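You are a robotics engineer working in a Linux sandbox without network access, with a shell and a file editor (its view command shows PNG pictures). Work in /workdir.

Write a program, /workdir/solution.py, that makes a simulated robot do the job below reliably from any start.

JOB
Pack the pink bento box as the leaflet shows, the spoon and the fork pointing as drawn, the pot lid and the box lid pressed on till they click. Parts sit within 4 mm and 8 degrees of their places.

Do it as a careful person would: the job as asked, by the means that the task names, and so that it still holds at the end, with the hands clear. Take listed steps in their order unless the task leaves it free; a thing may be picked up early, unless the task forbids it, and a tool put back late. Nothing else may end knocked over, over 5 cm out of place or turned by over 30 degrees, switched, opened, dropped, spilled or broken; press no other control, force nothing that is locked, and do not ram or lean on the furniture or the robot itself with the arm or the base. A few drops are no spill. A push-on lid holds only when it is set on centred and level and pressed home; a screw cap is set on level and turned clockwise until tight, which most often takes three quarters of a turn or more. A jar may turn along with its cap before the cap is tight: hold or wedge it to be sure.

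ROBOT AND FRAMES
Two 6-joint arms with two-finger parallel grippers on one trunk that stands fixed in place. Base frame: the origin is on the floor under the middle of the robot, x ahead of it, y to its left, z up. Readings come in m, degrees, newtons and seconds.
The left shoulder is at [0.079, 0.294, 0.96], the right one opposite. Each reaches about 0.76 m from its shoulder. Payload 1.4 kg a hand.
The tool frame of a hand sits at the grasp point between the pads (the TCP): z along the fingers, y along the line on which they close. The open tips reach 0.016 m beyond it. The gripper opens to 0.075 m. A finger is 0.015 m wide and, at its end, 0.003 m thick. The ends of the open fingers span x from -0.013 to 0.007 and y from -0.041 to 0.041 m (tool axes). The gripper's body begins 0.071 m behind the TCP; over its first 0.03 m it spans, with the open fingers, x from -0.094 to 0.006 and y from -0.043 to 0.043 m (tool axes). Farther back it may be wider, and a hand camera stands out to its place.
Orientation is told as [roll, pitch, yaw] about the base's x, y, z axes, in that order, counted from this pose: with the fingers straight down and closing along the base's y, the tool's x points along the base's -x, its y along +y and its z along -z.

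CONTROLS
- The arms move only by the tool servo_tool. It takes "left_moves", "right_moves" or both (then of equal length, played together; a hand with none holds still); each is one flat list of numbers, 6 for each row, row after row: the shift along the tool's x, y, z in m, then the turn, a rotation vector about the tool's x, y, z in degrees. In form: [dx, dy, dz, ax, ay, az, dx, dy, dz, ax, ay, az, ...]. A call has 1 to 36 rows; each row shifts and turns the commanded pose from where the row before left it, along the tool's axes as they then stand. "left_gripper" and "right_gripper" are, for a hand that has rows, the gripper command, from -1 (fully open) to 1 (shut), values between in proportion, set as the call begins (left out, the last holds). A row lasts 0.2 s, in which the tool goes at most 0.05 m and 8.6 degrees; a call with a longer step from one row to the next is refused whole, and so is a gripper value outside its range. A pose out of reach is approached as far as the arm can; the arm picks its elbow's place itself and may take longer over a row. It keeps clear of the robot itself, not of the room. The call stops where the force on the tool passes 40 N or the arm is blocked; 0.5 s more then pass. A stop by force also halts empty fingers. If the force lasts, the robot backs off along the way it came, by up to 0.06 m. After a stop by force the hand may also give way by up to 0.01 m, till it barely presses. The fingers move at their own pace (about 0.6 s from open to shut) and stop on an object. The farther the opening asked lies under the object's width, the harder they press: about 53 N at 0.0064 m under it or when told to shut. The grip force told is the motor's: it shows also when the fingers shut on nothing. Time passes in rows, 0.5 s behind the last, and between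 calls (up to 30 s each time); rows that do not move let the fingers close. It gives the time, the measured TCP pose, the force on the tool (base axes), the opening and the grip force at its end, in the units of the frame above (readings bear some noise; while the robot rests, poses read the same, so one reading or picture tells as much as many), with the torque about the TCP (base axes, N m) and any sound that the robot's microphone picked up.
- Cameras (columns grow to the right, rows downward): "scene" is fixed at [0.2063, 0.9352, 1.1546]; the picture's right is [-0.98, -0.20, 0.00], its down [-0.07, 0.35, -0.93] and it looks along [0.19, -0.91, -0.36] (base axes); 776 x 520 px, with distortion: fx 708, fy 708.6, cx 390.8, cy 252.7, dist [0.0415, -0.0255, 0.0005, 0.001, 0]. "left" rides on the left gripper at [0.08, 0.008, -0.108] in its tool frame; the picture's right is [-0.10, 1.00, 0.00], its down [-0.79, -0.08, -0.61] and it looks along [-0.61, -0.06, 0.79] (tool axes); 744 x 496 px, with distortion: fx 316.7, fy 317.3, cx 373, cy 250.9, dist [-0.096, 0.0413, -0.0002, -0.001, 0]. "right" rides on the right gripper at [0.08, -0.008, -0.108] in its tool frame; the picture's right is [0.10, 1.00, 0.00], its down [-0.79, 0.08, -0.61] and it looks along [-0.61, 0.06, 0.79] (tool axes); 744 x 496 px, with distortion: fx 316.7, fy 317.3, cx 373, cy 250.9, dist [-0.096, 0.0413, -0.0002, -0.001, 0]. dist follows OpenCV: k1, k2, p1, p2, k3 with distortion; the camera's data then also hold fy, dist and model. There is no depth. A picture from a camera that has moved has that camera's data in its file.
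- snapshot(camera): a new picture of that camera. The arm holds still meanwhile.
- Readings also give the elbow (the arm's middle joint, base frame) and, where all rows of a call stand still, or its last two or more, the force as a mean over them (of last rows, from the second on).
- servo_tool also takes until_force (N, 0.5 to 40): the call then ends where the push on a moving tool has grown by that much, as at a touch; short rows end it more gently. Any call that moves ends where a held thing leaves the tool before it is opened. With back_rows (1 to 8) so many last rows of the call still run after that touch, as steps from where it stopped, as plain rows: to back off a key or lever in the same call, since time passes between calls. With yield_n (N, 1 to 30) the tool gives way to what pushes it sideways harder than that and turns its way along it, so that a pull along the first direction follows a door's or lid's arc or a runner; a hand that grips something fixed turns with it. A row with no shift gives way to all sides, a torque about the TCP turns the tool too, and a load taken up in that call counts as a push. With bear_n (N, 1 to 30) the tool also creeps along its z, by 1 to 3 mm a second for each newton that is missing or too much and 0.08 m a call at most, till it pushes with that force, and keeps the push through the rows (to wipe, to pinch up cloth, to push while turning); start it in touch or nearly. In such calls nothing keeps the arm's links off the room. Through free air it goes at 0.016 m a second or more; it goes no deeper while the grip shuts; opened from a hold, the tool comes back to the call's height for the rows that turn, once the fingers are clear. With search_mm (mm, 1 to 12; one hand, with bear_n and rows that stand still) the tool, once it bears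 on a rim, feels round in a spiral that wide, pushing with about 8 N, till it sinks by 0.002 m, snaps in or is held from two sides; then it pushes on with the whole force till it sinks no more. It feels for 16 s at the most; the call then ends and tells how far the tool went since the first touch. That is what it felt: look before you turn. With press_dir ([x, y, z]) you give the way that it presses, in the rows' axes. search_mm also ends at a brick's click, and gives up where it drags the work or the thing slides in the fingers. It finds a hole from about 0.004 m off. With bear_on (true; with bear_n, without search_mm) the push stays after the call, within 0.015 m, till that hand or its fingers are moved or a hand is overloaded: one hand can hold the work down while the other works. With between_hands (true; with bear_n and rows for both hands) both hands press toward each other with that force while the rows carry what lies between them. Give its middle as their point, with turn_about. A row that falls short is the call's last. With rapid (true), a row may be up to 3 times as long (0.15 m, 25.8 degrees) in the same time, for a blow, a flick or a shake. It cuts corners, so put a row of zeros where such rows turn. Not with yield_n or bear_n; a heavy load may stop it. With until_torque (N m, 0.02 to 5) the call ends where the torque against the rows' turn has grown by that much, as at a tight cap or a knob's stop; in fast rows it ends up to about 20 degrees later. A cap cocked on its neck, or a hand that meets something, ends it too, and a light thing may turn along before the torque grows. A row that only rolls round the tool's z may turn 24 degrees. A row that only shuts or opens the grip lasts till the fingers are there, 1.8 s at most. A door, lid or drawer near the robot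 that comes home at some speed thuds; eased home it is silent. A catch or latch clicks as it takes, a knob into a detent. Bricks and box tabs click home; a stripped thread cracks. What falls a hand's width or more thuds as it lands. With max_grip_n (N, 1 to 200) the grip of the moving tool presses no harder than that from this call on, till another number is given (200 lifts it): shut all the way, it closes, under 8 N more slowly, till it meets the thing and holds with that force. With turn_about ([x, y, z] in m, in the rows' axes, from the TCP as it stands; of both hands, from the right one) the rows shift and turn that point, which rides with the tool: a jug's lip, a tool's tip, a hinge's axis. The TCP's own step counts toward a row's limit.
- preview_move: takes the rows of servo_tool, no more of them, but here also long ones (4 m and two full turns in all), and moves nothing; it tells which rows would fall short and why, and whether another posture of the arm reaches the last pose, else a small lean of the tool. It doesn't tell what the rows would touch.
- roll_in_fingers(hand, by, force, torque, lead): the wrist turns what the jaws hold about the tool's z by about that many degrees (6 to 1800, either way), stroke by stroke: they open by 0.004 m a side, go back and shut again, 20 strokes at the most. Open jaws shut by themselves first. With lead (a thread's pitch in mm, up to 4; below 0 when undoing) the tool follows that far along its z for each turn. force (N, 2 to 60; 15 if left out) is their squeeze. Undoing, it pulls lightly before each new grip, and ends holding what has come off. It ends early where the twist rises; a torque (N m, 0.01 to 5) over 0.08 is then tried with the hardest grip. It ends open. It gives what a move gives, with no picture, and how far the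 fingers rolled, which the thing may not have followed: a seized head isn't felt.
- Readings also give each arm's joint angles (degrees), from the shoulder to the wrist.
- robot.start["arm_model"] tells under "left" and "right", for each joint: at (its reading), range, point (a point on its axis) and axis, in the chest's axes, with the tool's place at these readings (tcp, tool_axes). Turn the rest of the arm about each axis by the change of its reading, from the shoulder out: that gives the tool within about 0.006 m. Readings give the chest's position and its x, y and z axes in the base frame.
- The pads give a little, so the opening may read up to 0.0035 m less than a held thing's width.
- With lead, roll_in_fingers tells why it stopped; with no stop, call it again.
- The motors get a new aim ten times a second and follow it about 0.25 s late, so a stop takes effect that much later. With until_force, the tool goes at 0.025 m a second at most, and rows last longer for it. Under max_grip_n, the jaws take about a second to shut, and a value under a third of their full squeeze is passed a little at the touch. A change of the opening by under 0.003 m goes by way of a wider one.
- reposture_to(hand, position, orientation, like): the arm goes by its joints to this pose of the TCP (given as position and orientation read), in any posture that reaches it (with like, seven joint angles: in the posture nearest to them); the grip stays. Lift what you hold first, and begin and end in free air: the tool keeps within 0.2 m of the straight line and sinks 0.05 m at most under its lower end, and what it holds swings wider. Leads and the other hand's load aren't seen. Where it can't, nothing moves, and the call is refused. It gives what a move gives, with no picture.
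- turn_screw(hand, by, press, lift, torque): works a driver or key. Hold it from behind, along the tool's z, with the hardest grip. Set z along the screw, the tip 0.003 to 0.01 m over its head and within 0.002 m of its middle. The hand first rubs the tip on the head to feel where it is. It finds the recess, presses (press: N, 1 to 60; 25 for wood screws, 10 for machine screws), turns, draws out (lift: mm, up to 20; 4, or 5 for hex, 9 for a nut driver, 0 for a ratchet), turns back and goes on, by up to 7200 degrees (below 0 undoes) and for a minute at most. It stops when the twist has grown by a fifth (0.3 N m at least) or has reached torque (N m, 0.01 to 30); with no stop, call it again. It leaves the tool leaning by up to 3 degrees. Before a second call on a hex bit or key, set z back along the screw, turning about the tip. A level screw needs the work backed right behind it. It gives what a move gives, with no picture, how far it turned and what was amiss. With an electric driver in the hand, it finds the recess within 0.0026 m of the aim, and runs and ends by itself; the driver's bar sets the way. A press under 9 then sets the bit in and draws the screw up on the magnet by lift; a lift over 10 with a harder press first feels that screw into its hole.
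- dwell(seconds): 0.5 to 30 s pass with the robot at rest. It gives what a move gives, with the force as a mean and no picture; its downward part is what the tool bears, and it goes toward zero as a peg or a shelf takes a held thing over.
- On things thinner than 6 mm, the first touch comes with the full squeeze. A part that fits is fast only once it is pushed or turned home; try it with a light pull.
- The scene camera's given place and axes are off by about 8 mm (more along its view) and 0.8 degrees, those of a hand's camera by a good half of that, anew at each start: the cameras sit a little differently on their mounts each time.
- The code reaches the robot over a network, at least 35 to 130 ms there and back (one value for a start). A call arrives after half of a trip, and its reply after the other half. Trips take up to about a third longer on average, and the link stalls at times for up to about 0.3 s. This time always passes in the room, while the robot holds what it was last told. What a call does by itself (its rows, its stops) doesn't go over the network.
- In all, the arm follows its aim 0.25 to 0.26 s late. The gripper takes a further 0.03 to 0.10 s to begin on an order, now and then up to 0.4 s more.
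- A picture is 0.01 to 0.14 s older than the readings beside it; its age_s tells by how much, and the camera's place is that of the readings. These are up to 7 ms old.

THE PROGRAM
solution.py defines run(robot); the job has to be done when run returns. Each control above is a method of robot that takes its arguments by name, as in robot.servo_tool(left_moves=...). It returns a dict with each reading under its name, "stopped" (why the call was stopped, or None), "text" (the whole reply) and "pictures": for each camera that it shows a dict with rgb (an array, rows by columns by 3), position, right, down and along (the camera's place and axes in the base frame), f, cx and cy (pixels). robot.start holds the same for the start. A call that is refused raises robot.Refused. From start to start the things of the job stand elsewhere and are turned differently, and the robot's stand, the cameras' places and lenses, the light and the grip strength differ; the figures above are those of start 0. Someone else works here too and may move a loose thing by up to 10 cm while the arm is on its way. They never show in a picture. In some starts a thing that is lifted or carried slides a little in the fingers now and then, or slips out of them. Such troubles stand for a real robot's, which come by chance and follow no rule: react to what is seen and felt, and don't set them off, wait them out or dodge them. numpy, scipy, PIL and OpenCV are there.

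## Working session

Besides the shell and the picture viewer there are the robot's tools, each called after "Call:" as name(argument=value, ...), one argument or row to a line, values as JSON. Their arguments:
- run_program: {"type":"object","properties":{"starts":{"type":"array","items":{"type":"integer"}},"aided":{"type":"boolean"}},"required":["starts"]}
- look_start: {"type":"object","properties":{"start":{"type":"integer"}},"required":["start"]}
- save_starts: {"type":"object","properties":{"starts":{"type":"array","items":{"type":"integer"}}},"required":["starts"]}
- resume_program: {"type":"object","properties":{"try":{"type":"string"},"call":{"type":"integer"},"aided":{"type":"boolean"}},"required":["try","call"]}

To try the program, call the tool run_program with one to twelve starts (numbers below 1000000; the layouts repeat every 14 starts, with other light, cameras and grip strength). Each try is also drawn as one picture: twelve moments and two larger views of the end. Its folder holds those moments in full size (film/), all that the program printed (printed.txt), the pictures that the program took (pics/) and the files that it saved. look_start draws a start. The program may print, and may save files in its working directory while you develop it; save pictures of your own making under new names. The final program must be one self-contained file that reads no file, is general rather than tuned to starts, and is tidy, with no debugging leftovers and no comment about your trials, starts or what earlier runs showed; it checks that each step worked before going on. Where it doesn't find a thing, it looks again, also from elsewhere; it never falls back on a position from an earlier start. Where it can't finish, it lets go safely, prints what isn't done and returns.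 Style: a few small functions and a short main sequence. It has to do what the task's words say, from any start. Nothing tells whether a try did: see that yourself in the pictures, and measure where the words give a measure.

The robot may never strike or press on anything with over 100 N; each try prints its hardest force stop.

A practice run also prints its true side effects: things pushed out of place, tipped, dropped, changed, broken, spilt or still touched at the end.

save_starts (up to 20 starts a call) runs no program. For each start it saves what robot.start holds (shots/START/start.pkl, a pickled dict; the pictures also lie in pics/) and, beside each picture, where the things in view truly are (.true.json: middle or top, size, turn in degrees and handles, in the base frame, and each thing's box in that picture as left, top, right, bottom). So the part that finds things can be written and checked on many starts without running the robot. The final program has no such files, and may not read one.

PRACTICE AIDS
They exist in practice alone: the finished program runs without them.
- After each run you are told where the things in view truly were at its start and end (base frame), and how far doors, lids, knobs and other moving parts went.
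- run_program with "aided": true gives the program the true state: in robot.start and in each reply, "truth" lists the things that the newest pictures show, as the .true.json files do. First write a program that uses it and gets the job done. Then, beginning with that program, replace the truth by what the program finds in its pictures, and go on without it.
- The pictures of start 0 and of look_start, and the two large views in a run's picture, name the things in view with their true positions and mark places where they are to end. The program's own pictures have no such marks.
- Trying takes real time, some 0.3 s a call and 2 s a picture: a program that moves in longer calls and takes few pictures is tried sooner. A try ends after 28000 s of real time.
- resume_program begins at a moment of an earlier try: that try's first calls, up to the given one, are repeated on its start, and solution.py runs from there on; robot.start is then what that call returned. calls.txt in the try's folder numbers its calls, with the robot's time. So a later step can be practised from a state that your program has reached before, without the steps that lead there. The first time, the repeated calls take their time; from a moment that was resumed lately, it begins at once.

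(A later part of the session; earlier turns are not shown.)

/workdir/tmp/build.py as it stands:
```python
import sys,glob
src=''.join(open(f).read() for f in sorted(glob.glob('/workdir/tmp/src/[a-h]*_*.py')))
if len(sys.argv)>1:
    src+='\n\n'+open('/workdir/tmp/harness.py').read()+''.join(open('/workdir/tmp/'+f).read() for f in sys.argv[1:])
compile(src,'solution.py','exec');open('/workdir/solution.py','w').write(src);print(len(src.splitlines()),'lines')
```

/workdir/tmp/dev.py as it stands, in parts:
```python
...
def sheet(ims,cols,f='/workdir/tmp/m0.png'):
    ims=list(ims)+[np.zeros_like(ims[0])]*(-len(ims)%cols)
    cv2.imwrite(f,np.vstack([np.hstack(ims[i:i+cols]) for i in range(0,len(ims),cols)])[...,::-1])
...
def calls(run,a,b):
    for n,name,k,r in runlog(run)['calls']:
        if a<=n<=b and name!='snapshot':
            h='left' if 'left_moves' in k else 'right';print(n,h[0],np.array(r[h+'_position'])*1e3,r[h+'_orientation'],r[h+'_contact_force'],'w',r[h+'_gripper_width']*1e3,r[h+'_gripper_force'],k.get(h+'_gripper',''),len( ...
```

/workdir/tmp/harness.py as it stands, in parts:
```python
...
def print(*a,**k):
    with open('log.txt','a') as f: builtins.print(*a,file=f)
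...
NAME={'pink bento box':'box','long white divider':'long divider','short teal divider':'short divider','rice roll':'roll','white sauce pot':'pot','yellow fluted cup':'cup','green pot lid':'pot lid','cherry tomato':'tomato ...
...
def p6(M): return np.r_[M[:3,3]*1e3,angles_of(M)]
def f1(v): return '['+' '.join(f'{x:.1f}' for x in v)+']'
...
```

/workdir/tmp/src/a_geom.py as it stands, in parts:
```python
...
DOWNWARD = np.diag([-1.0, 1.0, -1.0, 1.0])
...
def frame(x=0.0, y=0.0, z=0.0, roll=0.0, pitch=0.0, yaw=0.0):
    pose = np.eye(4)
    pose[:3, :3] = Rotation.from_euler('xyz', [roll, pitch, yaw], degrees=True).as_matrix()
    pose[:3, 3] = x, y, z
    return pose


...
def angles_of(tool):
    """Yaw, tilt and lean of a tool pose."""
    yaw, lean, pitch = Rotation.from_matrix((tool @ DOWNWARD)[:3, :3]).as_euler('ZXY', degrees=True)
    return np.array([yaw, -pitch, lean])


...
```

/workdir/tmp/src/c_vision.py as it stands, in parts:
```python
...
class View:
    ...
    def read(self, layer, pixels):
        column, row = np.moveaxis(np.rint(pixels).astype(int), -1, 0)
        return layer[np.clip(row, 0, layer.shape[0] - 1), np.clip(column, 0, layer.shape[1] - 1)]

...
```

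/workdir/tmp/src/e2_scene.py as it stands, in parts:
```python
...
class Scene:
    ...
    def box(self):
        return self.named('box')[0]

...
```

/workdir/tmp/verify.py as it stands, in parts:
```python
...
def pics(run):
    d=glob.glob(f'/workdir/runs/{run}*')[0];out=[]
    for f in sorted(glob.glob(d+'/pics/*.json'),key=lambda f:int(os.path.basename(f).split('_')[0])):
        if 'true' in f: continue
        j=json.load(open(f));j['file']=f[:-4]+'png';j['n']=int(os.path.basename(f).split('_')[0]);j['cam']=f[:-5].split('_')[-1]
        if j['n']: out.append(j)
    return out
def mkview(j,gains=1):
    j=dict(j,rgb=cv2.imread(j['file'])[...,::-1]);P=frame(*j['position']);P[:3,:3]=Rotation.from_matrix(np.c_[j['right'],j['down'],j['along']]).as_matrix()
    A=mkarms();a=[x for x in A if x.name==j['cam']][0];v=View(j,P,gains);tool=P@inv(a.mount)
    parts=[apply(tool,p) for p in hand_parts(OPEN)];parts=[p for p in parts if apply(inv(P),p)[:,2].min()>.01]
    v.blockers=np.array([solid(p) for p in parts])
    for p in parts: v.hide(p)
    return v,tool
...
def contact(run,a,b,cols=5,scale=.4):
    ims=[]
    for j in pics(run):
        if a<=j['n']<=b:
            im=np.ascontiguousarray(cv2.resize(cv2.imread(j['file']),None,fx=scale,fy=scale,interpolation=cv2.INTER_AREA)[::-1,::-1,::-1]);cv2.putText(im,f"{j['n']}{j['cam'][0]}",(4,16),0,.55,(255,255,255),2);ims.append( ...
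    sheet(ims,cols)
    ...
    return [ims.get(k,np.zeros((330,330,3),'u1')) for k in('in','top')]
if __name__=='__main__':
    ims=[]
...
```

Call:
run_program(
  starts=[84,85,86,87,88,89,90],
)

```text
start 84: the program ran to its end; ended at 856 s after 549 calls; force stops 0; side effects: none; picture: runs/035_start84/film.png
truly, at the start (base frame, m): pink bento box middle [0.475, -0.067, 0.774], turned 86.0 degrees; long white divider middle [0.444, 0.418, 0.763], turned -107.0 degrees; short teal divider middle [0.586, 0.117, 0.767], turned -90.0 degrees; rice roll middle [0.534, 0.285, 0.763], turned -167.0 degrees; rice roll middle [0.342, 0.008, 0.759], turned -5.0 degrees; rice roll middle [0.458, 0.294, 0.763], turned 10.0 degrees; rice roll middle [0.365, 0.384, 0.759], turned -59.0 degrees; yellow fluted cup middle [0.601, -0.126, 0.756], turned 22.0 degrees; cherry tomato middle [0.506, 0.129, 0.761], turned -4.0 degrees; white sauce pot middle [0.638, 0.232, 0.755], turned 171.0 degrees; cream cutlery deck middle [0.398, -0.317, 0.757], turned -90.0 degrees; blue baby spoon middle [0.343, -0.1, 0.751], turned -99.0 degrees; orange baby fork middle [0.544, -0.443, 0.755], turned -180.0 degrees; green pot lid middle [0.628, -0.002, 0.753], turned 130.0 degrees; teal bento lid middle [0.544, -0.317, 0.762], turned -90.0 degrees; yellow tray middle [0.471, -0.345, 0.751], turned -90.0 degrees
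truly, at the end (base frame, m): pink bento box middle [0.425, -0.058, 0.774], turned -179.0 degrees; long white divider middle [0.424, -0.059, 0.767], turned 91.0 degrees; short teal divider middle [0.381, -0.059, 0.767], turned 1.0 degrees; rice roll middle [0.489, -0.084, 0.763], turned 117.0 degrees; rice roll middle [0.446, -0.085, 0.763], turned 115.0 degrees; rice roll middle [0.445, -0.031, 0.763], turned 21.0 degrees; rice roll middle [0.489, -0.03, 0.763], turned -123.0 degrees; yellow fluted cup middle [0.38, -0.032, 0.76], turned 105.0 degrees; cherry tomato middle [0.38, -0.031, 0.764], turned -52.0 degrees; white sauce pot middle [0.379, -0.088, 0.759], turned 82.0 degrees; cream cutlery deck middle [0.425, -0.058, 0.793], turned 1.0 degrees; blue baby spoon middle [0.424, -0.088, 0.795], turned -179.0 degrees; orange baby fork middle [0.424, -0.028, 0.795], turned -179.0 degrees; green pot lid middle [0.379, -0.088, 0.772], turned 74.0 degrees; teal bento lid middle [0.425, -0.058, 0.809], turned 1.0 degrees; yellow tray middle [0.471, -0.345, 0.751], turned -90.0 degrees
The box is packed and closed.

start 85: the program ran to its end; ended at 913 s after 602 calls; force stops 0; side effects: none; picture: runs/035_start85/film.png
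truly, at the start (base frame, m): pink bento box middle [0.521, 0.071, 0.774], turned 38.0 degrees; long white divider middle [0.69, 0.357, 0.763], turned 66.0 degrees; short teal divider middle [0.586, 0.267, 0.767], turned -90.0 degrees; rice roll middle [0.545, 0.242, 0.763], turned -152.0 degrees; rice roll middle [0.3, 0.285, 0.759], turned 70.0 degrees; rice roll middle [0.346, 0.041, 0.759], turned 158.0 degrees; rice roll middle [0.543, 0.309, 0.763], turned -65.0 degrees; yellow fluted cup middle [0.466, 0.558, 0.756], turned 155.0 degrees; cherry tomato middle [0.446, 0.331, 0.761], turned 104.0 degrees; white sauce pot middle [0.3, 0.354, 0.755], turned 171.0 degrees; cream cutlery deck middle [0.404, -0.16, 0.757], turned -87.0 degrees; blue baby spoon middle [0.409, -0.286, 0.755], turned -177.0 degrees; orange baby fork middle [0.555, -0.279, 0.755], turned -177.0 degrees; green pot lid middle [0.38, 0.558, 0.753], turned -22.0 degrees; teal bento lid middle [0.55, -0.153, 0.762], turned -87.0 degrees; blue tray middle [0.471, 0.335, 0.752], turned -90.0 degrees
truly, at the end (base frame, m): pink bento box middle [0.396, 0.052, 0.774], turned 180.0 degrees; cream cutlery deck middle [0.397, 0.052, 0.793], turned 180.0 degrees; blue baby spoon middle [0.394, 0.021, 0.795], turned 180.0 degrees; orange baby fork middle [0.397, 0.082, 0.795], turned 179.0 degrees; teal bento lid middle [0.396, 0.052, 0.809], turned 180.0 degrees; blue tray middle [0.471, 0.335, 0.752], turned -90.0 degrees; yellow tray middle [0.478, -0.184, 0.751], turned -87.0 degrees
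Trying again: the hand has met something over the short divider.
Trying again: the short divider does not slip in.
Trying again: the fork does not slip in.
The box is packed and closed.

start 86: the program ran to its end; ended at 790 s after 513 calls; force stops 0; side effects: none; picture: runs/035_start86/film.png
truly, at the start (base frame, m): pink bento box middle [0.394, -0.086, 0.774], turned 58.0 degrees; long white divider middle [0.683, 0.183, 0.763], turned -6.0 degrees; short teal divider middle [0.586, 0.117, 0.767], turned -90.0 degrees; rice roll middle [0.445, 0.185, 0.763], turned 93.0 degrees; rice roll middle [0.59, 0.027, 0.759], turned 161.0 degrees; rice roll middle [0.492, 0.278, 0.763], turned -136.0 degrees; rice roll middle [0.593, -0.076, 0.759], turned 50.0 degrees; yellow fluted cup middle [0.467, 0.412, 0.756], turned 68.0 degrees; cherry tomato middle [0.545, 0.112, 0.761], turned -19.0 degrees; white sauce pot middle [0.373, 0.373, 0.755], turned 74.0 degrees; cream cutlery deck middle [0.398, -0.317, 0.757], turned -90.0 degrees; blue baby spoon middle [0.398, -0.443, 0.755], turned -180.0 degrees; orange baby fork middle [0.544, -0.443, 0.755], turned -180.0 degrees; green pot lid middle [0.697, 0.251, 0.753], turned -46.0 degrees; teal bento lid middle [0.544, -0.317, 0.762], turned -90.0 degrees; yellow tray middle [0.471, -0.345, 0.751], turned -90.0 degrees
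truly, at the end (base frame, m): pink bento box middle [0.41, -0.056, 0.774], turned -178.0 degrees; long white divider middle [0.41, -0.056, 0.767], turned -88.0 degrees; short teal divider middle [0.366, -0.058, 0.767], turned 2.0 degrees; rice roll middle [0.474, -0.082, 0.763], turned 80.0 degrees; rice roll middle [0.432, -0.03, 0.763], turned -138.0 degrees; rice roll middle [0.472, -0.03, 0.763], turned -114.0 degrees; rice roll middle [0.431, -0.084, 0.763], turned -8.0 degrees; yellow fluted cup middle [0.364, -0.03, 0.76], turned -24.0 degrees; cherry tomato middle [0.363, -0.03, 0.764], turned -68.0 degrees; white sauce pot middle [0.366, -0.087, 0.759], turned -87.0 degrees; cream cutlery deck middle [0.41, -0.056, 0.793], turned 2.0 degrees; blue baby spoon middle [0.409, -0.085, 0.795], turned -177.0 degrees; orange baby fork middle [0.41, -0.025, 0.795], turned -178.0 degrees; green pot lid middle [0.366, -0.087, 0.772], turned -152.0 degrees; teal bento lid middle [0.41, -0.056, 0.809], turned 2.0 degrees; yellow tray middle [0.471, -0.345, 0.751], turned -90.0 degrees
The box is packed and closed.

start 87: the program ran to its end; ended at 371 s after 200 calls; force stops 0; side effects: none; picture: runs/035_start87/film.png
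truly, at the start (base frame, m): pink bento box middle [0.501, -0.09, 0.774], turned 147.0 degrees; long white divider middle [0.669, 0.192, 0.763], turned -99.0 degrees; short teal divider middle [0.586, 0.117, 0.767], turned -90.0 degrees; rice roll middle [0.506, 0.292, 0.763], turned -135.0 degrees; rice roll middle [0.568, 0.394, 0.759], turned 82.0 degrees; rice roll middle [0.506, 0.161, 0.763], turned 174.0 degrees; rice roll middle [0.321, 0.362, 0.759], turned 5.0 degrees; yellow fluted cup middle [0.534, 0.088, 0.76], turned -55.0 degrees; cherry tomato middle [0.341, -0.141, 0.757], turned 115.0 degrees; white sauce pot middle [0.495, 0.371, 0.755], turned -154.0 degrees; cream cutlery deck middle [0.398, -0.317, 0.757], turned -90.0 degrees; blue baby spoon middle [0.398, -0.443, 0.755], turned -180.0 degrees; orange baby fork middle [0.634, -0.481, 0.751], turned -159.0 degrees; green pot lid middle [0.405, 0.364, 0.753], turned -154.0 degrees; teal bento lid middle [0.544, -0.317, 0.762], turned -90.0 degrees; yellow tray middle [0.471, -0.345, 0.751], turned -90.0 degrees
truly, at the end (base frame, m): pink bento box middle [0.415, -0.055, 0.774], turned -180.0 degrees; long white divider middle [0.782, 0.216, 0.75], turned -120.0 degrees; short teal divider middle [0.586, 0.117, 0.767], turned -90.0 degrees; rice roll middle [0.506, 0.292, 0.763], turned -135.0 degrees; rice roll middle [0.568, 0.394, 0.759], turned 82.0 degrees; rice roll middle [0.506, 0.161, 0.763], turned 174.0 degrees; rice roll middle [0.321, 0.362, 0.759], turned 5.0 degrees; yellow fluted cup middle [0.534, 0.088, 0.76], turned -55.0 degrees; cherry tomato middle [0.418, 0.248, 0.761], turned -145.0 degrees; white sauce pot middle [0.495, 0.371, 0.755], turned -154.0 degrees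; cream cutlery deck middle [0.398, -0.317, 0.757], turned -90.0 degrees; blue baby spoon middle [0.398, -0.443, 0.755], turned -180.0 degrees; orange baby fork middle [0.634, -0.481, 0.751], turned -159.0 degrees; green pot lid middle [0.405, 0.364, 0.753], turned -154.0 degrees; teal bento lid middle [0.544, -0.317, 0.762], turned -90.0 degrees; yellow tray middle [0.471, -0.345, 0.751], turned -90.0 degrees
Trying again: the long divider was not gripped.
Trying again: the long divider is not where it was.
Stopped: the long divider is nowhere to be seen. Not packed: long divider, short divider, roll, roll, roll, roll, pot, cup, pot lid, tomato, deck, fork, spoon, lid

start 88: the program ran to its end; ended at 1097 s after 759 calls; force stops 0; side effects: none; picture: runs/035_start88/film.png
truly, at the start (base frame, m): pink bento box middle [0.507, 0.064, 0.774], turned 86.0 degrees; long white divider middle [0.697, 0.409, 0.763], turned -83.0 degrees; short teal divider middle [0.586, 0.267, 0.767], turned -90.0 degrees; rice roll middle [0.42, 0.51, 0.759], turned 172.0 degrees; rice roll middle [0.365, 0.265, 0.763], turned -80.0 degrees; rice roll middle [0.353, 0.037, 0.759], turned 92.0 degrees; rice roll middle [0.53, 0.412, 0.763], turned 179.0 degrees; yellow fluted cup middle [0.395, 0.112, 0.756], turned -31.0 degrees; cherry tomato middle [0.617, 0.085, 0.757], turned 1.0 degrees; white sauce pot middle [0.317, 0.513, 0.755], turned -177.0 degrees; cream cutlery deck middle [0.398, -0.167, 0.757], turned -90.0 degrees; blue baby spoon middle [0.398, -0.293, 0.755], turned -180.0 degrees; orange baby fork middle [0.582, -0.347, 0.751], turned -10.0 degrees; green pot lid middle [0.474, 0.4, 0.757], turned -77.0 degrees; teal bento lid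 middle [0.544, -0.167, 0.762], turned -90.0 degrees; yellow tray middle [0.471, -0.195, 0.751], turned -90.0 degrees
truly, at the end (base frame, m): pink bento box middle [0.422, 0.027, 0.774], turned -177.0 degrees; cream cutlery deck middle [0.423, 0.028, 0.793], turned -177.0 degrees; blue baby spoon middle [0.424, -0.001, 0.795], turned -176.0 degrees; orange baby fork middle [0.422, 0.058, 0.795], turned -177.0 degrees; teal bento lid middle [0.422, 0.027, 0.809], turned -176.0 degrees; blue tray middle [0.472, 0.335, 0.752], turned -90.0 degrees; yellow tray middle [0.471, -0.195, 0.751], turned -90.0 degrees
Trying again: the long divider does not slip in.
Trying again: the long divider does not slip in.
Trying again: the long divider does not slip in.
Trying again: the long divider does not slip in.
Trying again: the long divider does not slip in.
Trying again: the long divider does not slip in.
Trying again: the long divider does not get to its place.
Trying again: the long divider does not slip in.
Trying again: the roll is not where it was.
The box is packed and closed.

start 89: the program ran to its end; ended at 954 s after 627 calls; force stops 0; side effects: none; picture: runs/035_start89/film.png
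truly, at the start (base frame, m): pink bento box middle [0.577, -0.098, 0.774], turned 85.0 degrees; long white divider middle [0.473, 0.227, 0.767], turned 98.0 degrees; short teal divider middle [0.636, 0.117, 0.767], turned -90.0 degrees; rice roll middle [0.417, -0.123, 0.759], turned -88.0 degrees; rice roll middle [0.55, 0.379, 0.759], turned -174.0 degrees; rice roll middle [0.538, 0.192, 0.763], turned 104.0 degrees; rice roll middle [0.401, 0.279, 0.763], turned -15.0 degrees; yellow fluted cup middle [0.697, 0.175, 0.756], turned -135.0 degrees; cherry tomato middle [0.72, 0.257, 0.757], turned -133.0 degrees; white sauce pot middle [0.344, 0.075, 0.755], turned 170.0 degrees; cream cutlery deck middle [0.448, -0.317, 0.757], turned -90.0 degrees; blue baby spoon middle [0.448, -0.443, 0.755], turned -180.0 degrees; orange baby fork middle [0.594, -0.443, 0.755], turned -180.0 degrees; green pot lid middle [0.501, 0.071, 0.758], turned -69.0 degrees; teal bento lid middle [0.594, -0.317, 0.762], turned -90.0 degrees; yellow tray middle [0.521, -0.345, 0.751], turned -90.0 degrees
truly, at the end (base frame, m): pink bento box middle [0.429, -0.06, 0.774], turned -178.0 degrees; long white divider middle [0.429, -0.06, 0.767], turned -88.0 degrees; short teal divider middle [0.386, -0.062, 0.767], turned 1.0 degrees; rice roll middle [0.451, -0.031, 0.763], turned -2.0 degrees; rice roll middle [0.49, -0.03, 0.763], turned -151.0 degrees; rice roll middle [0.452, -0.088, 0.763], turned 97.0 degrees; rice roll middle [0.491, -0.083, 0.763], turned 39.0 degrees; yellow fluted cup middle [0.383, -0.035, 0.76], turned -73.0 degrees; cherry tomato middle [0.382, -0.032, 0.764], turned 158.0 degrees; white sauce pot middle [0.386, -0.091, 0.759], turned 52.0 degrees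; cream cutlery deck middle [0.428, -0.06, 0.793], turned 2.0 degrees; orange baby fork middle [0.427, -0.029, 0.795], turned -178.0 degrees; green pot lid middle [0.386, -0.091, 0.772], turned -53.0 degrees; teal bento lid middle [0.429, -0.06, 0.809], turned 2.0 degrees; yellow tray middle [0.521, -0.345, 0.751], turned -90.0 degrees; blue tray middle [0.516, 0.185, 0.752], turned -84.0 degrees
Trying again: the short divider does not slip in.
Trying again: the short divider does not slip in.
Trying again: the short divider does not slip in.
Trying again: the short divider does not slip in.
The box is packed and closed.

start 90: the program ran to its end; ended at 861 s after 528 calls; force stops 0; side effects: none; picture: runs/035_start90/film.png
truly, at the start (base frame, m): pink bento box middle [0.529, -0.064, 0.774], turned -157.0 degrees; long white divider middle [0.52, 0.375, 0.763], turned -155.0 degrees; short teal divider middle [0.586, 0.117, 0.767], turned -90.0 degrees; rice roll middle [0.436, 0.076, 0.763], turned 140.0 degrees; rice roll middle [0.365, -0.161, 0.759], turned 64.0 degrees; rice roll middle [0.35, 0.197, 0.763], turned 83.0 degrees; rice roll middle [0.525, 0.129, 0.763], turned 26.0 degrees; yellow fluted cup middle [0.334, 0.391, 0.756], turned 135.0 degrees; cherry tomato middle [0.593, 0.234, 0.761], turned 26.0 degrees; white sauce pot middle [0.667, 0.187, 0.755], turned 16.0 degrees; cream cutlery deck middle [0.398, -0.317, 0.757], turned -90.0 degrees; blue baby spoon middle [0.345, -0.486, 0.751], turned 2.0 degrees; orange baby fork middle [0.534, -0.497, 0.751], turned 179.0 degrees; green pot lid middle [0.426, 0.37, 0.753], turned -2.0 degrees; teal bento lid middle [0.544, -0.317, 0.762], turned -90.0 degrees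; yellow tray middle [0.471, -0.345, 0.751], turned -90.0 degrees
truly, at the end (base frame, m): pink bento box middle [0.404, -0.061, 0.774], turned 179.0 degrees; long white divider middle [0.403, -0.061, 0.767], turned 89.0 degrees; short teal divider middle [0.36, -0.061, 0.767], turned -1.0 degrees; rice roll middle [0.425, -0.036, 0.763], turned 68.0 degrees; rice roll middle [0.423, -0.088, 0.763], turned -37.0 degrees; rice roll middle [0.466, -0.036, 0.763], turned 18.0 degrees; rice roll middle [0.466, -0.087, 0.763], turned 14.0 degrees; yellow fluted cup middle [0.361, -0.033, 0.76], turned 4.0 degrees; cherry tomato middle [0.361, -0.032, 0.764], turned -95.0 degrees; white sauce pot middle [0.359, -0.091, 0.759], turned -66.0 degrees; cream cutlery deck middle [0.404, -0.061, 0.793], turned -1.0 degrees; blue baby spoon middle [0.402, -0.09, 0.795], turned -180.0 degrees; green pot lid middle [0.359, -0.091, 0.772], turned -93.0 degrees; teal bento lid middle [0.404, -0.061, 0.809], turned 0.0 degrees; yellow tray middle [0.471, -0.345, 0.751], turned -90.0 degrees; blue tray middle [0.471, 0.185, 0.752], turned -90.0 degrees
Trying again: the deck is not where it was.
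Trying again: the fork is not where it was.
Trying again: the spoon is not where it was.
The box is packed and closed.
```

```bash
cd /workdir/tmp; export OMP_NUM_THREADS=1 OPENBLAS_NUM_THREADS=1; python - <<'E'
from verify import *
js=pics('035_start87');print([(j['n'],j['cam'][0]) for j in js])
for j in js:
    if 90<j['n']<150: v,t=mkview(j);print(j['n'],j['cam'][0],t[:3,3]*1e3,np.round(angles_of(t)))
contact('035_start87',88,150,3,.66)
E
```

```text
[(4, 'l'), (6, 'l'), (9, 'l'), (11, 'l'), (14, 'l'), (16, 'l'), (19, 'l'), (23, 'r'), (25, 'r'), (28, 'r'), (30, 'r'), (33, 'r'), (35, 'r'), (38, 'r'), (44, 'l'), (48, 'l'), (58, 'l'), (62, 'l'), (76, 'r'), (80, 'r'), (88, 'r'), (93, 'r'), (109, 'l'), (114, 'l'), (122, 'l'), (134, 'l'), (137, 'l'), (139, 'l'), (141, 'l'), (144, 'l'), (146, 'l'), (148, 'l'), (151, 'l'), (153, 'l'), (155, 'l'), (157, 'l'), (161, 'r'), (163, 'r'), (165, 'r'), (168, 'r'), (170, 'r'), (172, 'r'), (174, 'r'), (177, 'r'), (179, 'r'), (183, 'r'), (185, 'r'), (188, 'r'), (190, 'r'), (194, 'l'), (196, 'l'), (198, 'l'), (200, 'l'), (202, 'l'), (205, 'l'), (207, 'l'), (209, 'l'), (211, 'l'), (214, 'r'), (218, 'r'), (220, 'r'), (222, 'r'), (224, 'r'), (226, 'r'), (229, 'r'), (231, 'r'), (233, 'r')]
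93 r [ 427.13 -114.02  826.82] [-0. 18. -1.]
109 l [575.65 235.61 852.25] [-57.  42.   4.]
114 l [665.62 219.43 836.91] [-57.  42.   4.]
122 l [668.24 216.39 772.85] [-58.  41.   3.]
134 l [509.   214.47 871.76] [-10.   0.   2.]
137 l [433.87 229.34 961.92] [-10.   1.   2.]
139 l [326.32 470.05 949.76] [17.  6.  1.]
141 l [516.59 471.82 929.83] [-8. 16. -1.]
144 l [540.35 293.91 913.03] [11. 17.  1.]
146 l [362.12 253.38 930.16] [2. 2. 2.]
148 l [525.27 119.99 917.92] [-9. 17.  2.]
```

View /workdir/tmp/m0.png

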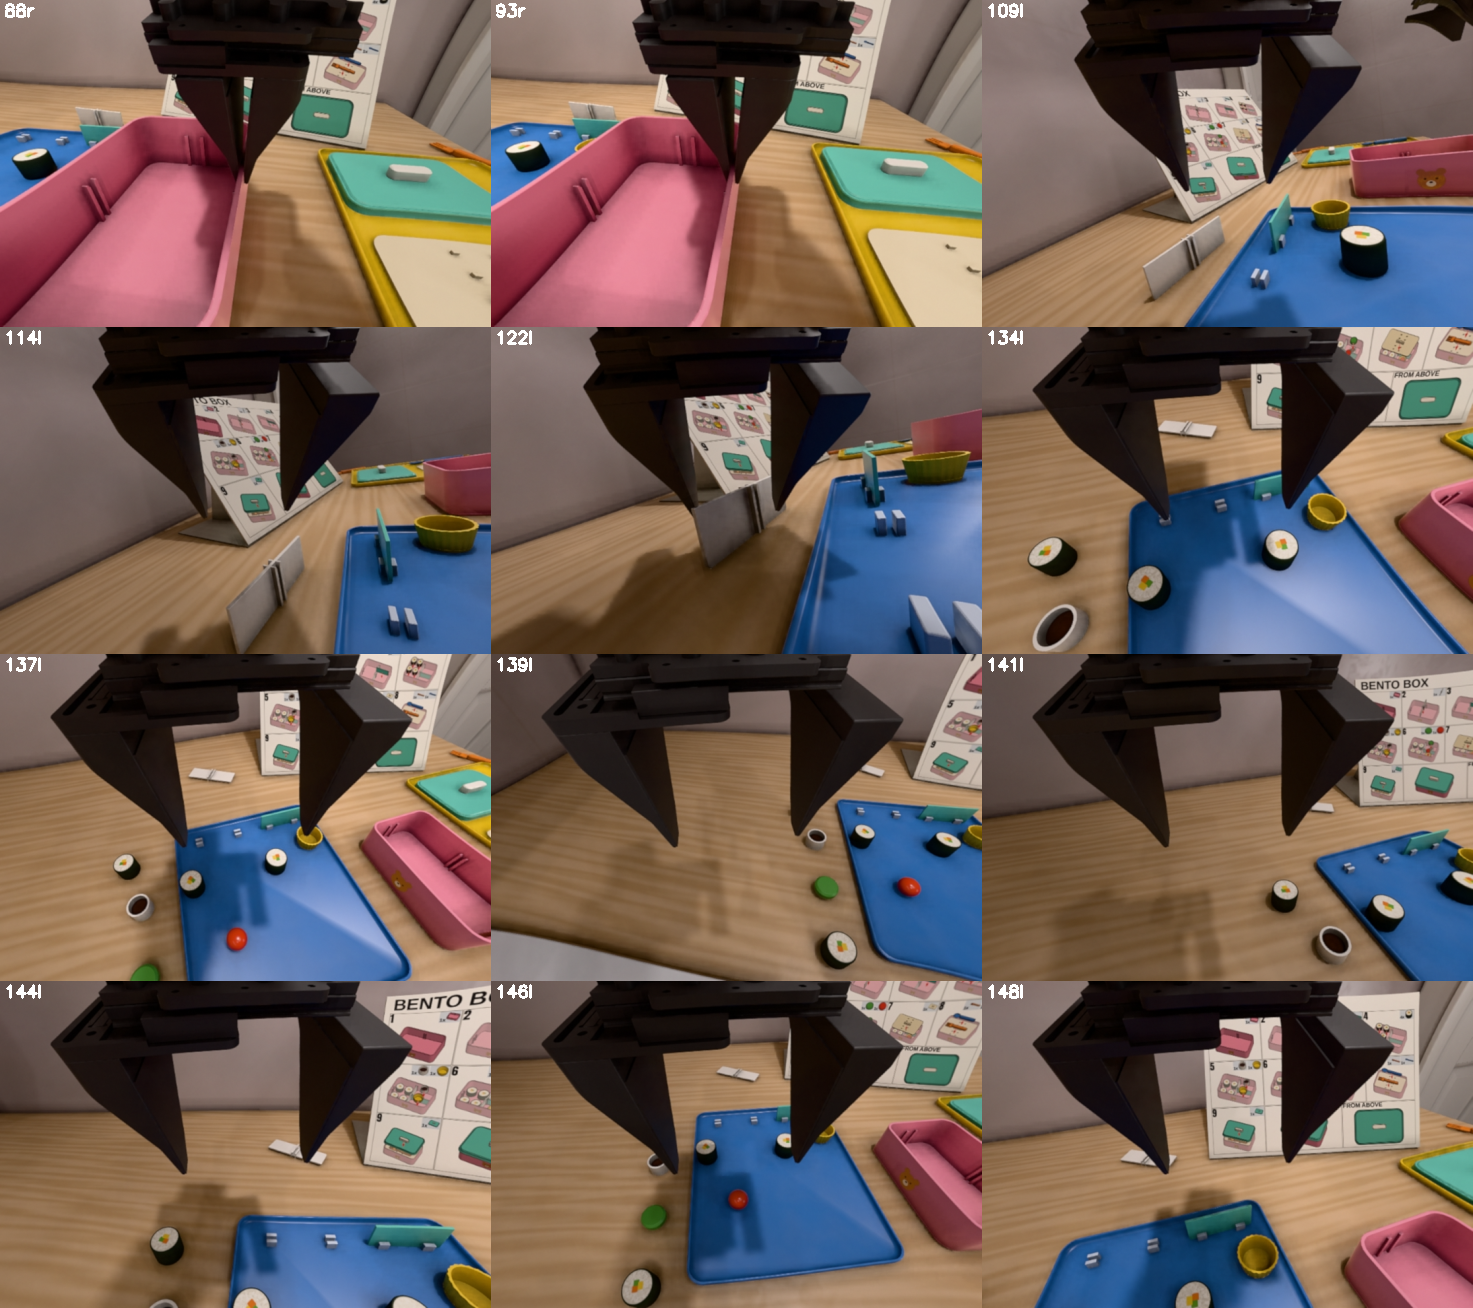

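```bash
cd /workdir/tmp; export OMP_NUM_THREADS=1 OPENBLAS_NUM_THREADS=1; python - <<'E'
from verify import *
js=pics('035_start88')
print([(j['n'],j['cam'][0],np.round(angles_of(mkview(j)[1])).astype(int).tolist()) for j in js if 60<j['n']<330])
contact('035_start88',100,330,7,.3)
E
sed -n 104,116p ../runs/035_start87/calls.txt
```

```text
[(62, 'l', [5, 18, -2]), (76, 'l', [-83, 20, -4]), (80, 'l', [-83, 20, -4]), (89, 'l', [6, 18, -3]), (93, 'l', [7, 18, -2]), (105, 'l', [-89, 25, -4]), (109, 'l', [-89, 25, -5]), (117, 'l', [5, 24, -3]), (122, 'l', [4, 23, -2]), (138, 'l', [-32, 56, 2]), (140, 'l', [-32, 56, 1]), (144, 'l', [-31, 56, 1]), (152, 'l', [-43, 54, -5]), (157, 'l', [-41, 54, -6]), (168, 'l', [-41, 18, -3]), (170, 'l', [-40, 18, -3]), (174, 'l', [-38, 18, -5]), (182, 'l', [-57, 19, -3]), (189, 'l', [-86, 20, -3]), (193, 'l', [-85, 20, -4]), (198, 'l', [-57, 20, -4]), (205, 'l', [-86, 21, -3]), (211, 'l', [-85, 21, -4]), (215, 'l', [-58, 20, -4]), (222, 'l', [-85, 20, -4]), (227, 'l', [-85, 21, -4]), (231, 'l', [-56, 19, -4]), (238, 'l', [-85, 20, -4]), (244, 'l', [-84, 21, -4]), (248, 'l', [-57, 20, -4]), (255, 'l', [-85, 20, -3]), (260, 'l', [-84, 22, -4]), (264, 'l', [-55, 19, -4]), (271, 'l', [-84, 20, -4]), (277, 'l', [-83, 21, -4]), (281, 'l', [-83, 20, -4]), (285, 'l', [-83, 19, -4]), (303, 'l', [-32, 3, -1]), (305, 'l', [-32, 3, -1]), (307, 'l', [-35, 3, -1]), (310, 'l', [-83, 18, -4]), (312, 'l', [-84, 19, -4]), (316, 'l', [-83, 19, -7]), (323, 'l', [-55, 19, -4])]
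104 184.3 s servo_tool
105 185.7 s servo_tool
106 192.3 s servo_tool
107 193.2 s servo_tool
108 194.0 s servo_tool
109 201.2 s servo_tool
110 202.0 s servo_tool
111 202.1 s snapshot
112 205.2 s servo_tool
113 205.3 s snapshot
114 209.0 s servo_tool
115 209.1 s snapshot
116 213.4 s servo_tool
```

View /workdir/tmp/m0.png

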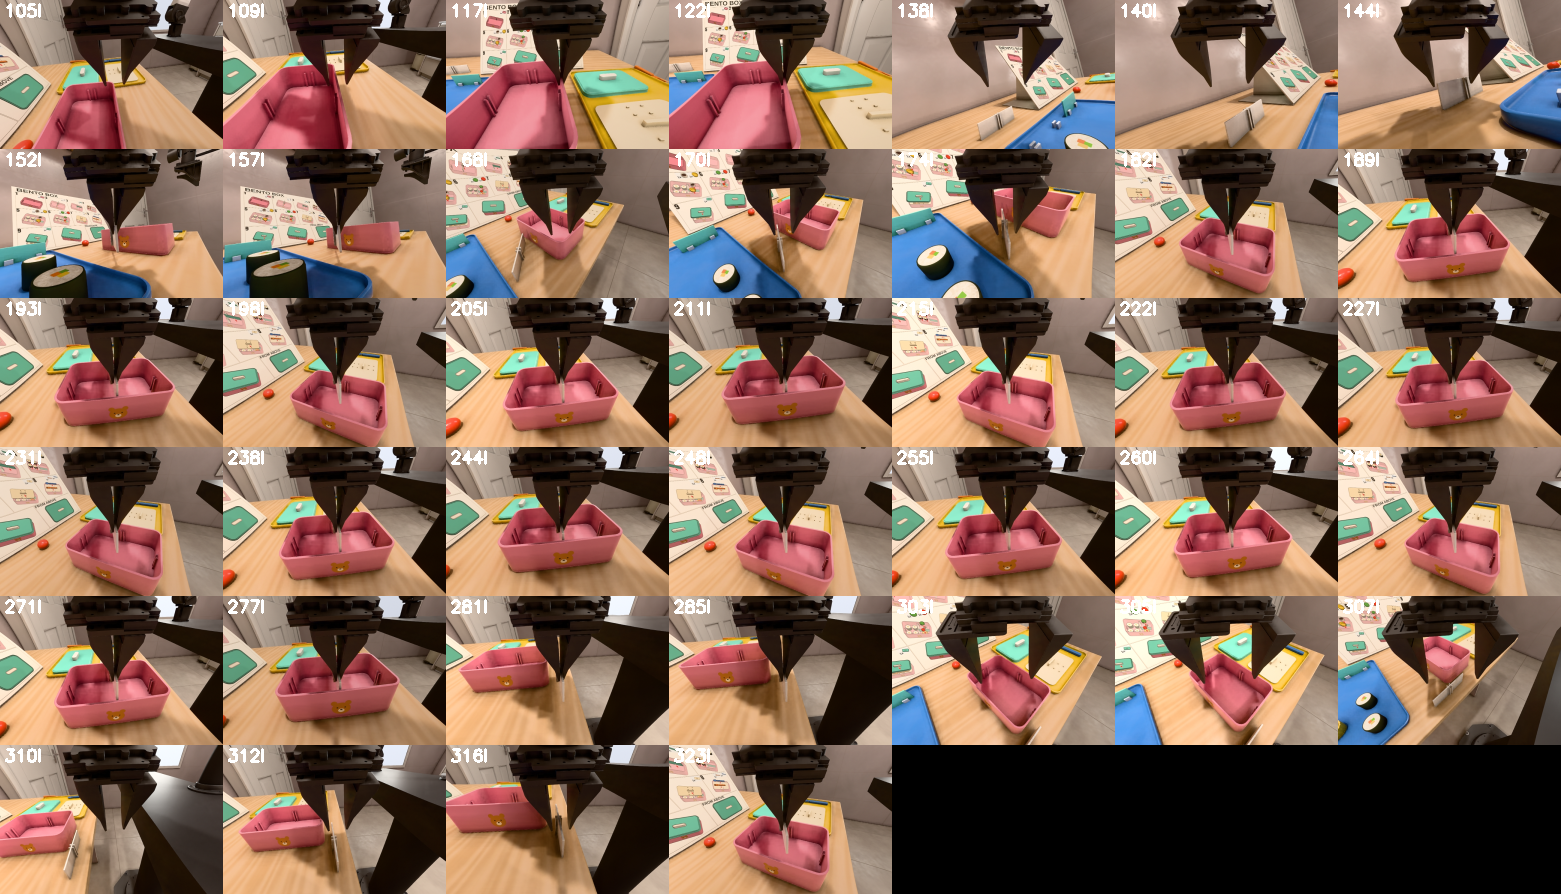

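```bash
cd /workdir/tmp; export OMP_NUM_THREADS=1 OPENBLAS_NUM_THREADS=1; cat >> verify.py <<'E'
E
python - <<'E'
s=open('verify.py').read()
s=s.replace("if __name__","""def zoom(items,box=(170,420,247,497),k=1.5,cols=4):
    ims=[]
    for run,ns in items:
        for j in pics(run):
            if j['n'] in ns:
                im=cv2.imread(j['file'])[::-1,::-1,::-1][box[0]:box[1],box[2]:box[3]];im=np.ascontiguousarray(cv2.resize(im,None,fx=k,fy=k,interpolation=cv2.INTER_CUBIC))
                v,tool=mkview(j);cv2.putText(im,f"{run[-2:]} {j['n']}{j['cam'][0]} z{tool[2,3]*1e3:.0f}",(4,16),0,.55,(255,255,255),2);ims.append(im)
    sheet(ims,cols)
if __name__""")
open('verify.py','w').write(s)
E
python - <<'E'
from verify import *
print([j['n'] for j in pics('035_start88') if 320<j['n']<380])
zoom([('035_start88',[174,189,193,211,227,244,260,277]+list(range(324,352)))],(190,390,300,470),2.2,4)
E
```

```text
[323, 331, 336, 340, 347, 354, 361, 363, 365, 369, 377]
```

View /workdir/tmp/m0.png

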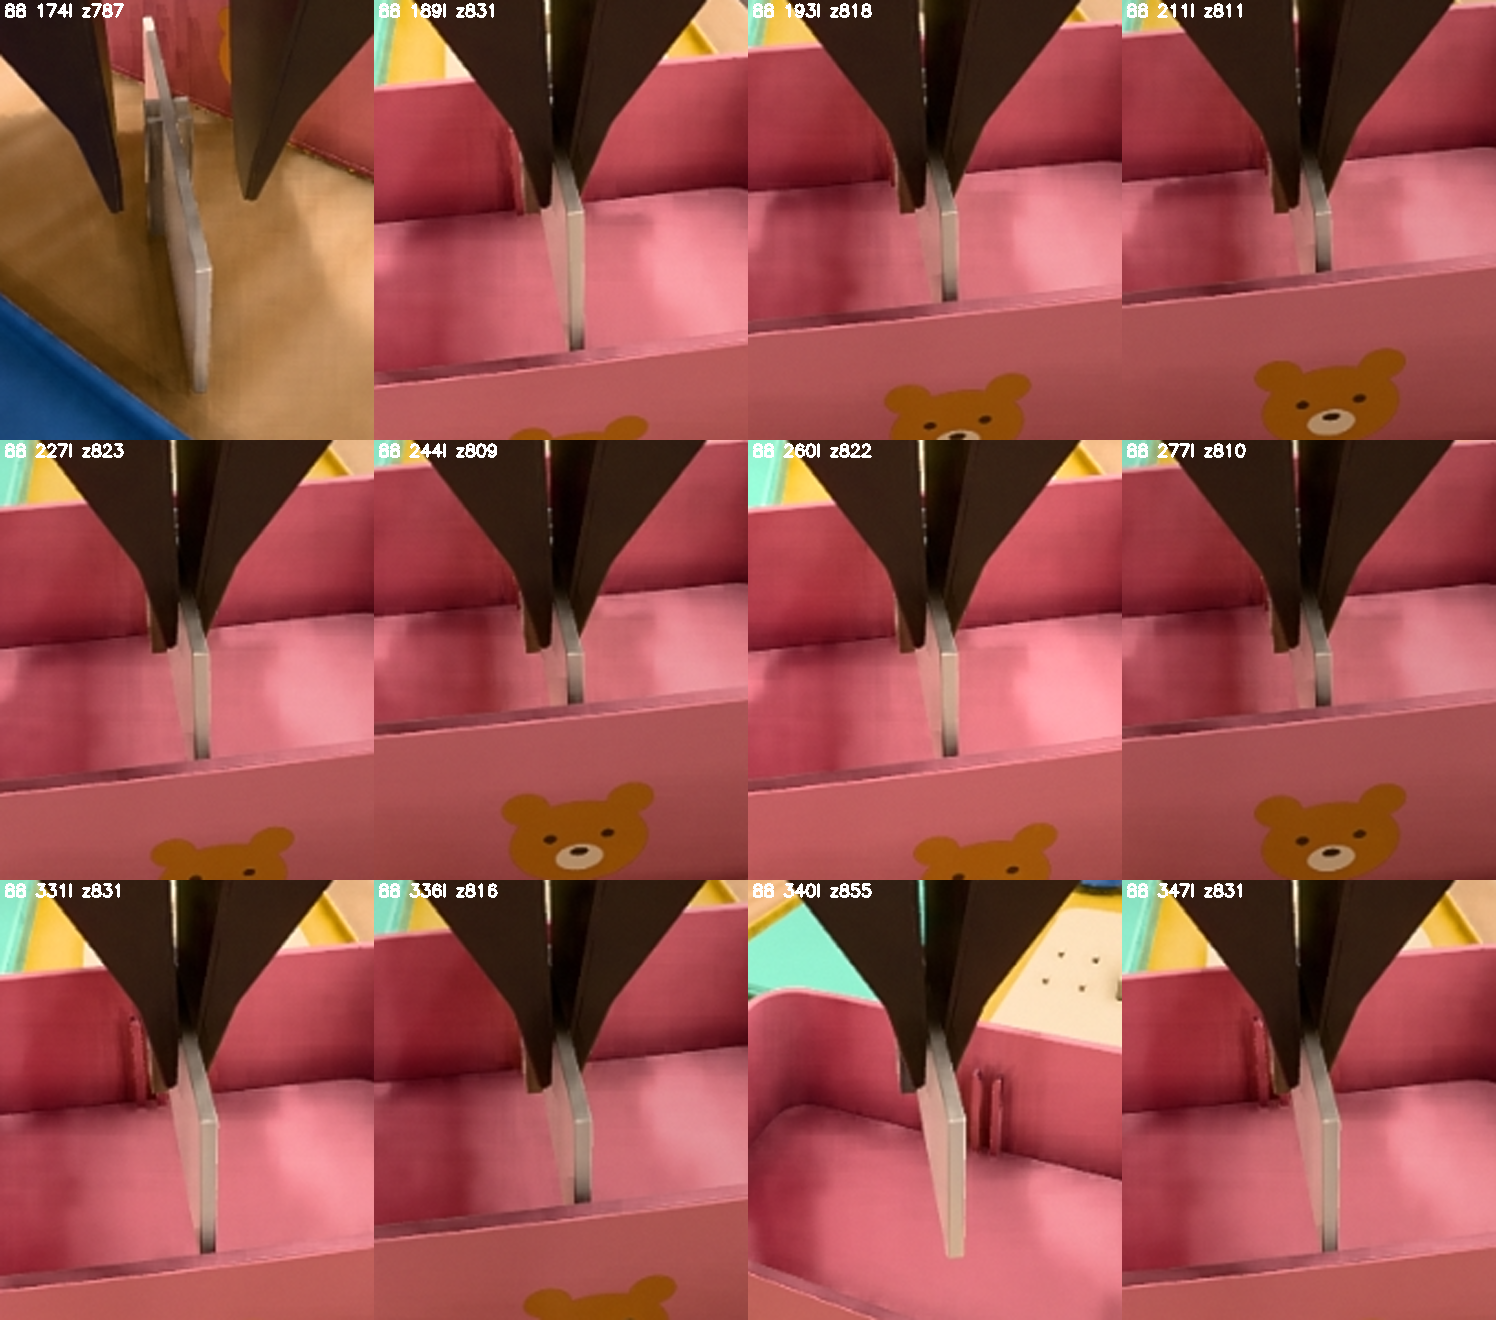

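```bash
cd /workdir/tmp; export OMP_NUM_THREADS=1 OPENBLAS_NUM_THREADS=1; python - <<'E'
from verify import *
for run,a,b in(('035_start87',105,140),('035_start88',165,215),('035_start89',150,300)):
    C=[l.split() for l in open(f'/workdir/runs/{run}/calls.txt')];S=[c for c in C if c[-1]=='snapshot']
    print(run,[(j['n'],int(c[0]),c[1]) for j,c in zip(pics(run),S) if a<=j['n']<=b])
E
sed -n 92,110p ../runs/035_start87/calls.txt | tr '\n' ';'
cat > exp_head.py <<'E'
def show(robot,tag,names=('long divider',),cam='left'):
    r=robot.snapshot(camera=cam);T={NAME.get(t['name']):t for t in r['truth']}
    tool=frame(*r[cam+'_position'],*r[cam+'_orientation'])@DOWNWARD
    builtins.print(tag,'tool',f1(p6(tool)),'w',r[cam+'_gripper_width']*1e3,'F',r[cam+'_contact_force'],*[f"| {n} {f1(np.array(T[n]['centre'])*1e3)} yaw {T[n]['yaw']} tilt {T[n]['tilt']} z {f1(np.array(T[n]['foot_top_z'])*1e3)}" for n in names if n in T])
    return r,T
E
cat > e1.py <<'E'
def run(robot):
    r,T=show(robot,'now',('long divider','box'));builtins.print(T['long divider'])
E
python build.py exp_head.py e1.py
```

```text
035_start87 [(109, 89, '159.8'), (114, 93, '165.0'), (122, 101, '172.0'), (134, 111, '202.1'), (137, 113, '205.3'), (139, 115, '209.1')]
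035_start88 [(168, 142, '227.2'), (170, 144, '228.8'), (174, 148, '231.9'), (182, 155, '241.2'), (189, 162, '247.9'), (193, 166, '251.3'), (198, 170, '256.7'), (205, 177, '263.7'), (211, 182, '268.2'), (215, 186, '273.5')]
035_start89 [(155, 131, '219.7'), (158, 133, '226.2'), (160, 135, '230.1'), (164, 139, '234.1'), (173, 147, '248.3'), (181, 154, '254.9'), (185, 158, '258.2'), (189, 162, '262.8'), (197, 169, '269.1'), (201, 173, '272.4'), (205, 177, '277.1'), (213, 184, '283.5'), (217, 188, '287.0'), (221, 192, '291.6'), (229, 199, '297.9'), (233, 203, '301.3'), (237, 207, '305.8'), (245, 214, '312.3'), (251, 220, '317.6'), (259, 227, '328.2'), (261, 229, '337.2'), (265, 233, '340.5'), (273, 240, '352.0'), (277, 244, '355.9'), (290, 256, '370.7'), (292, 258, '381.0'), (296, 262, '384.2')]
92 164.9 s servo_tool;93 165.0 s snapshot;94 166.5 s servo_tool;95 167.3 s servo_tool;96 168.3 s servo_tool;97 169.1 s servo_tool;98 170.3 s servo_tool;99 171.1 s servo_tool;100 171.9 s servo_tool;101 172.0 s snapshot;102 177.5 s servo_tool;103 181.8 s servo_tool;104 184.3 s servo_tool;105 185.7 s servo_tool;106 192.3 s servo_tool;107 193.2 s servo_tool;108 194.0 s servo_tool;109 201.2 s servo_tool;110 202.0 s servo_tool;1644 lines
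```

Call:
resume_program(
  try="035_start87",
  call=101,
  aided=true,
)

```text
start 87: the program crashed; ended at 172 s after 1 calls; force stops 0; side effects: none; picture: runs/036_start87/film.png
truly, at the start (base frame, m): pink bento box middle [0.501, -0.09, 0.774], turned 147.0 degrees; long white divider middle [0.669, 0.192, 0.763], turned -99.0 degrees; short teal divider middle [0.586, 0.117, 0.767], turned -90.0 degrees; rice roll middle [0.506, 0.292, 0.763], turned -135.0 degrees; rice roll middle [0.568, 0.394, 0.759], turned 82.0 degrees; rice roll middle [0.506, 0.161, 0.763], turned 174.0 degrees; rice roll middle [0.321, 0.362, 0.759], turned 5.0 degrees; yellow fluted cup middle [0.534, 0.088, 0.76], turned -55.0 degrees; cherry tomato middle [0.341, -0.141, 0.757], turned 115.0 degrees; white sauce pot middle [0.495, 0.371, 0.755], turned -154.0 degrees; cream cutlery deck middle [0.398, -0.317, 0.757], turned -90.0 degrees; blue baby spoon middle [0.398, -0.443, 0.755], turned -180.0 degrees; orange baby fork middle [0.634, -0.481, 0.751], turned -159.0 degrees; green pot lid middle [0.405, 0.364, 0.753], turned -154.0 degrees; teal bento lid middle [0.544, -0.317, 0.762], turned -90.0 degrees; yellow tray middle [0.471, -0.345, 0.751], turned -90.0 degrees
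truly, at the end (base frame, m): pink bento box middle [0.415, -0.055, 0.774], turned -180.0 degrees; long white divider middle [0.669, 0.192, 0.763], turned -99.0 degrees; short teal divider middle [0.586, 0.117, 0.767], turned -90.0 degrees; rice roll middle [0.506, 0.292, 0.763], turned -135.0 degrees; rice roll middle [0.568, 0.394, 0.759], turned 82.0 degrees; rice roll middle [0.506, 0.161, 0.763], turned 174.0 degrees; rice roll middle [0.321, 0.362, 0.759], turned 5.0 degrees; yellow fluted cup middle [0.534, 0.088, 0.76], turned -55.0 degrees; cherry tomato middle [0.418, 0.248, 0.761], turned -145.0 degrees; white sauce pot middle [0.495, 0.371, 0.755], turned -154.0 degrees; cream cutlery deck middle [0.398, -0.317, 0.757], turned -90.0 degrees; blue baby spoon middle [0.398, -0.443, 0.755], turned -180.0 degrees; orange baby fork middle [0.634, -0.481, 0.751], turned -159.0 degrees; green pot lid middle [0.405, 0.364, 0.753], turned -154.0 degrees; teal bento lid middle [0.544, -0.317, 0.762], turned -90.0 degrees; blue tray middle [0.471, 0.185, 0.752], turned -90.0 degrees
Traceback (most recent call last):
  File "solution.py", line 1644, in run
    r,T=show(robot,'now',('long divider','box'));builtins.print(T['long divider'])
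        ~~~~^^^^^^^^^^^^^^^^^^^^^^^^^^^^^^^^^^^^
  File "solution.py", line 1640, in show
    tool=frame(*r[cam+'_position'],*r[cam+'_orientation'])@DOWNWARD
                ~^^^^^^^^^^^^^^^^^
KeyError: 'left_position'
```

Call:
resume_program(
  try="035_start87",
  call=103,
  aided=true,
)

```text
start 87: the program crashed; ended at 182 s after 1 calls; force stops 0; side effects: bento long is still touched; picture: runs/037_start87/film.png
truly, at the start (base frame, m): pink bento box middle [0.501, -0.09, 0.774], turned 147.0 degrees; long white divider middle [0.669, 0.192, 0.763], turned -99.0 degrees; short teal divider middle [0.586, 0.117, 0.767], turned -90.0 degrees; rice roll middle [0.506, 0.292, 0.763], turned -135.0 degrees; rice roll middle [0.568, 0.394, 0.759], turned 82.0 degrees; rice roll middle [0.506, 0.161, 0.763], turned 174.0 degrees; rice roll middle [0.321, 0.362, 0.759], turned 5.0 degrees; yellow fluted cup middle [0.534, 0.088, 0.76], turned -55.0 degrees; cherry tomato middle [0.341, -0.141, 0.757], turned 115.0 degrees; white sauce pot middle [0.495, 0.371, 0.755], turned -154.0 degrees; cream cutlery deck middle [0.398, -0.317, 0.757], turned -90.0 degrees; blue baby spoon middle [0.398, -0.443, 0.755], turned -180.0 degrees; orange baby fork middle [0.634, -0.481, 0.751], turned -159.0 degrees; green pot lid middle [0.405, 0.364, 0.753], turned -154.0 degrees; teal bento lid middle [0.544, -0.317, 0.762], turned -90.0 degrees; yellow tray middle [0.471, -0.345, 0.751], turned -90.0 degrees
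truly, at the end (base frame, m): pink bento box middle [0.415, -0.055, 0.774], turned -180.0 degrees; long white divider middle [0.665, 0.192, 0.762], turned -97.0 degrees; short teal divider middle [0.586, 0.117, 0.767], turned -90.0 degrees; rice roll middle [0.506, 0.292, 0.763], turned -135.0 degrees; rice roll middle [0.568, 0.394, 0.759], turned 82.0 degrees; rice roll middle [0.506, 0.161, 0.763], turned 174.0 degrees; rice roll middle [0.321, 0.362, 0.759], turned 5.0 degrees; yellow fluted cup middle [0.534, 0.088, 0.76], turned -55.0 degrees; cherry tomato middle [0.418, 0.248, 0.761], turned -145.0 degrees; white sauce pot middle [0.495, 0.371, 0.755], turned -154.0 degrees; cream cutlery deck middle [0.398, -0.317, 0.757], turned -90.0 degrees; blue baby spoon middle [0.398, -0.443, 0.755], turned -180.0 degrees; orange baby fork middle [0.634, -0.481, 0.751], turned -159.0 degrees; green pot lid middle [0.405, 0.364, 0.753], turned -154.0 degrees; teal bento lid middle [0.544, -0.317, 0.762], turned -90.0 degrees; blue tray middle [0.471, 0.185, 0.752], turned -90.0 degrees
Traceback (most recent call last):
  File "solution.py", line 1644, in run
    r,T=show(robot,'now',('long divider','box'));builtins.print(T['long divider'])
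        ~~~~^^^^^^^^^^^^^^^^^^^^^^^^^^^^^^^^^^^^
  File "solution.py", line 1640, in show
    tool=frame(*r[cam+'_position'],*r[cam+'_orientation'])@DOWNWARD
                ~^^^^^^^^^^^^^^^^^
KeyError: 'left_position'
```

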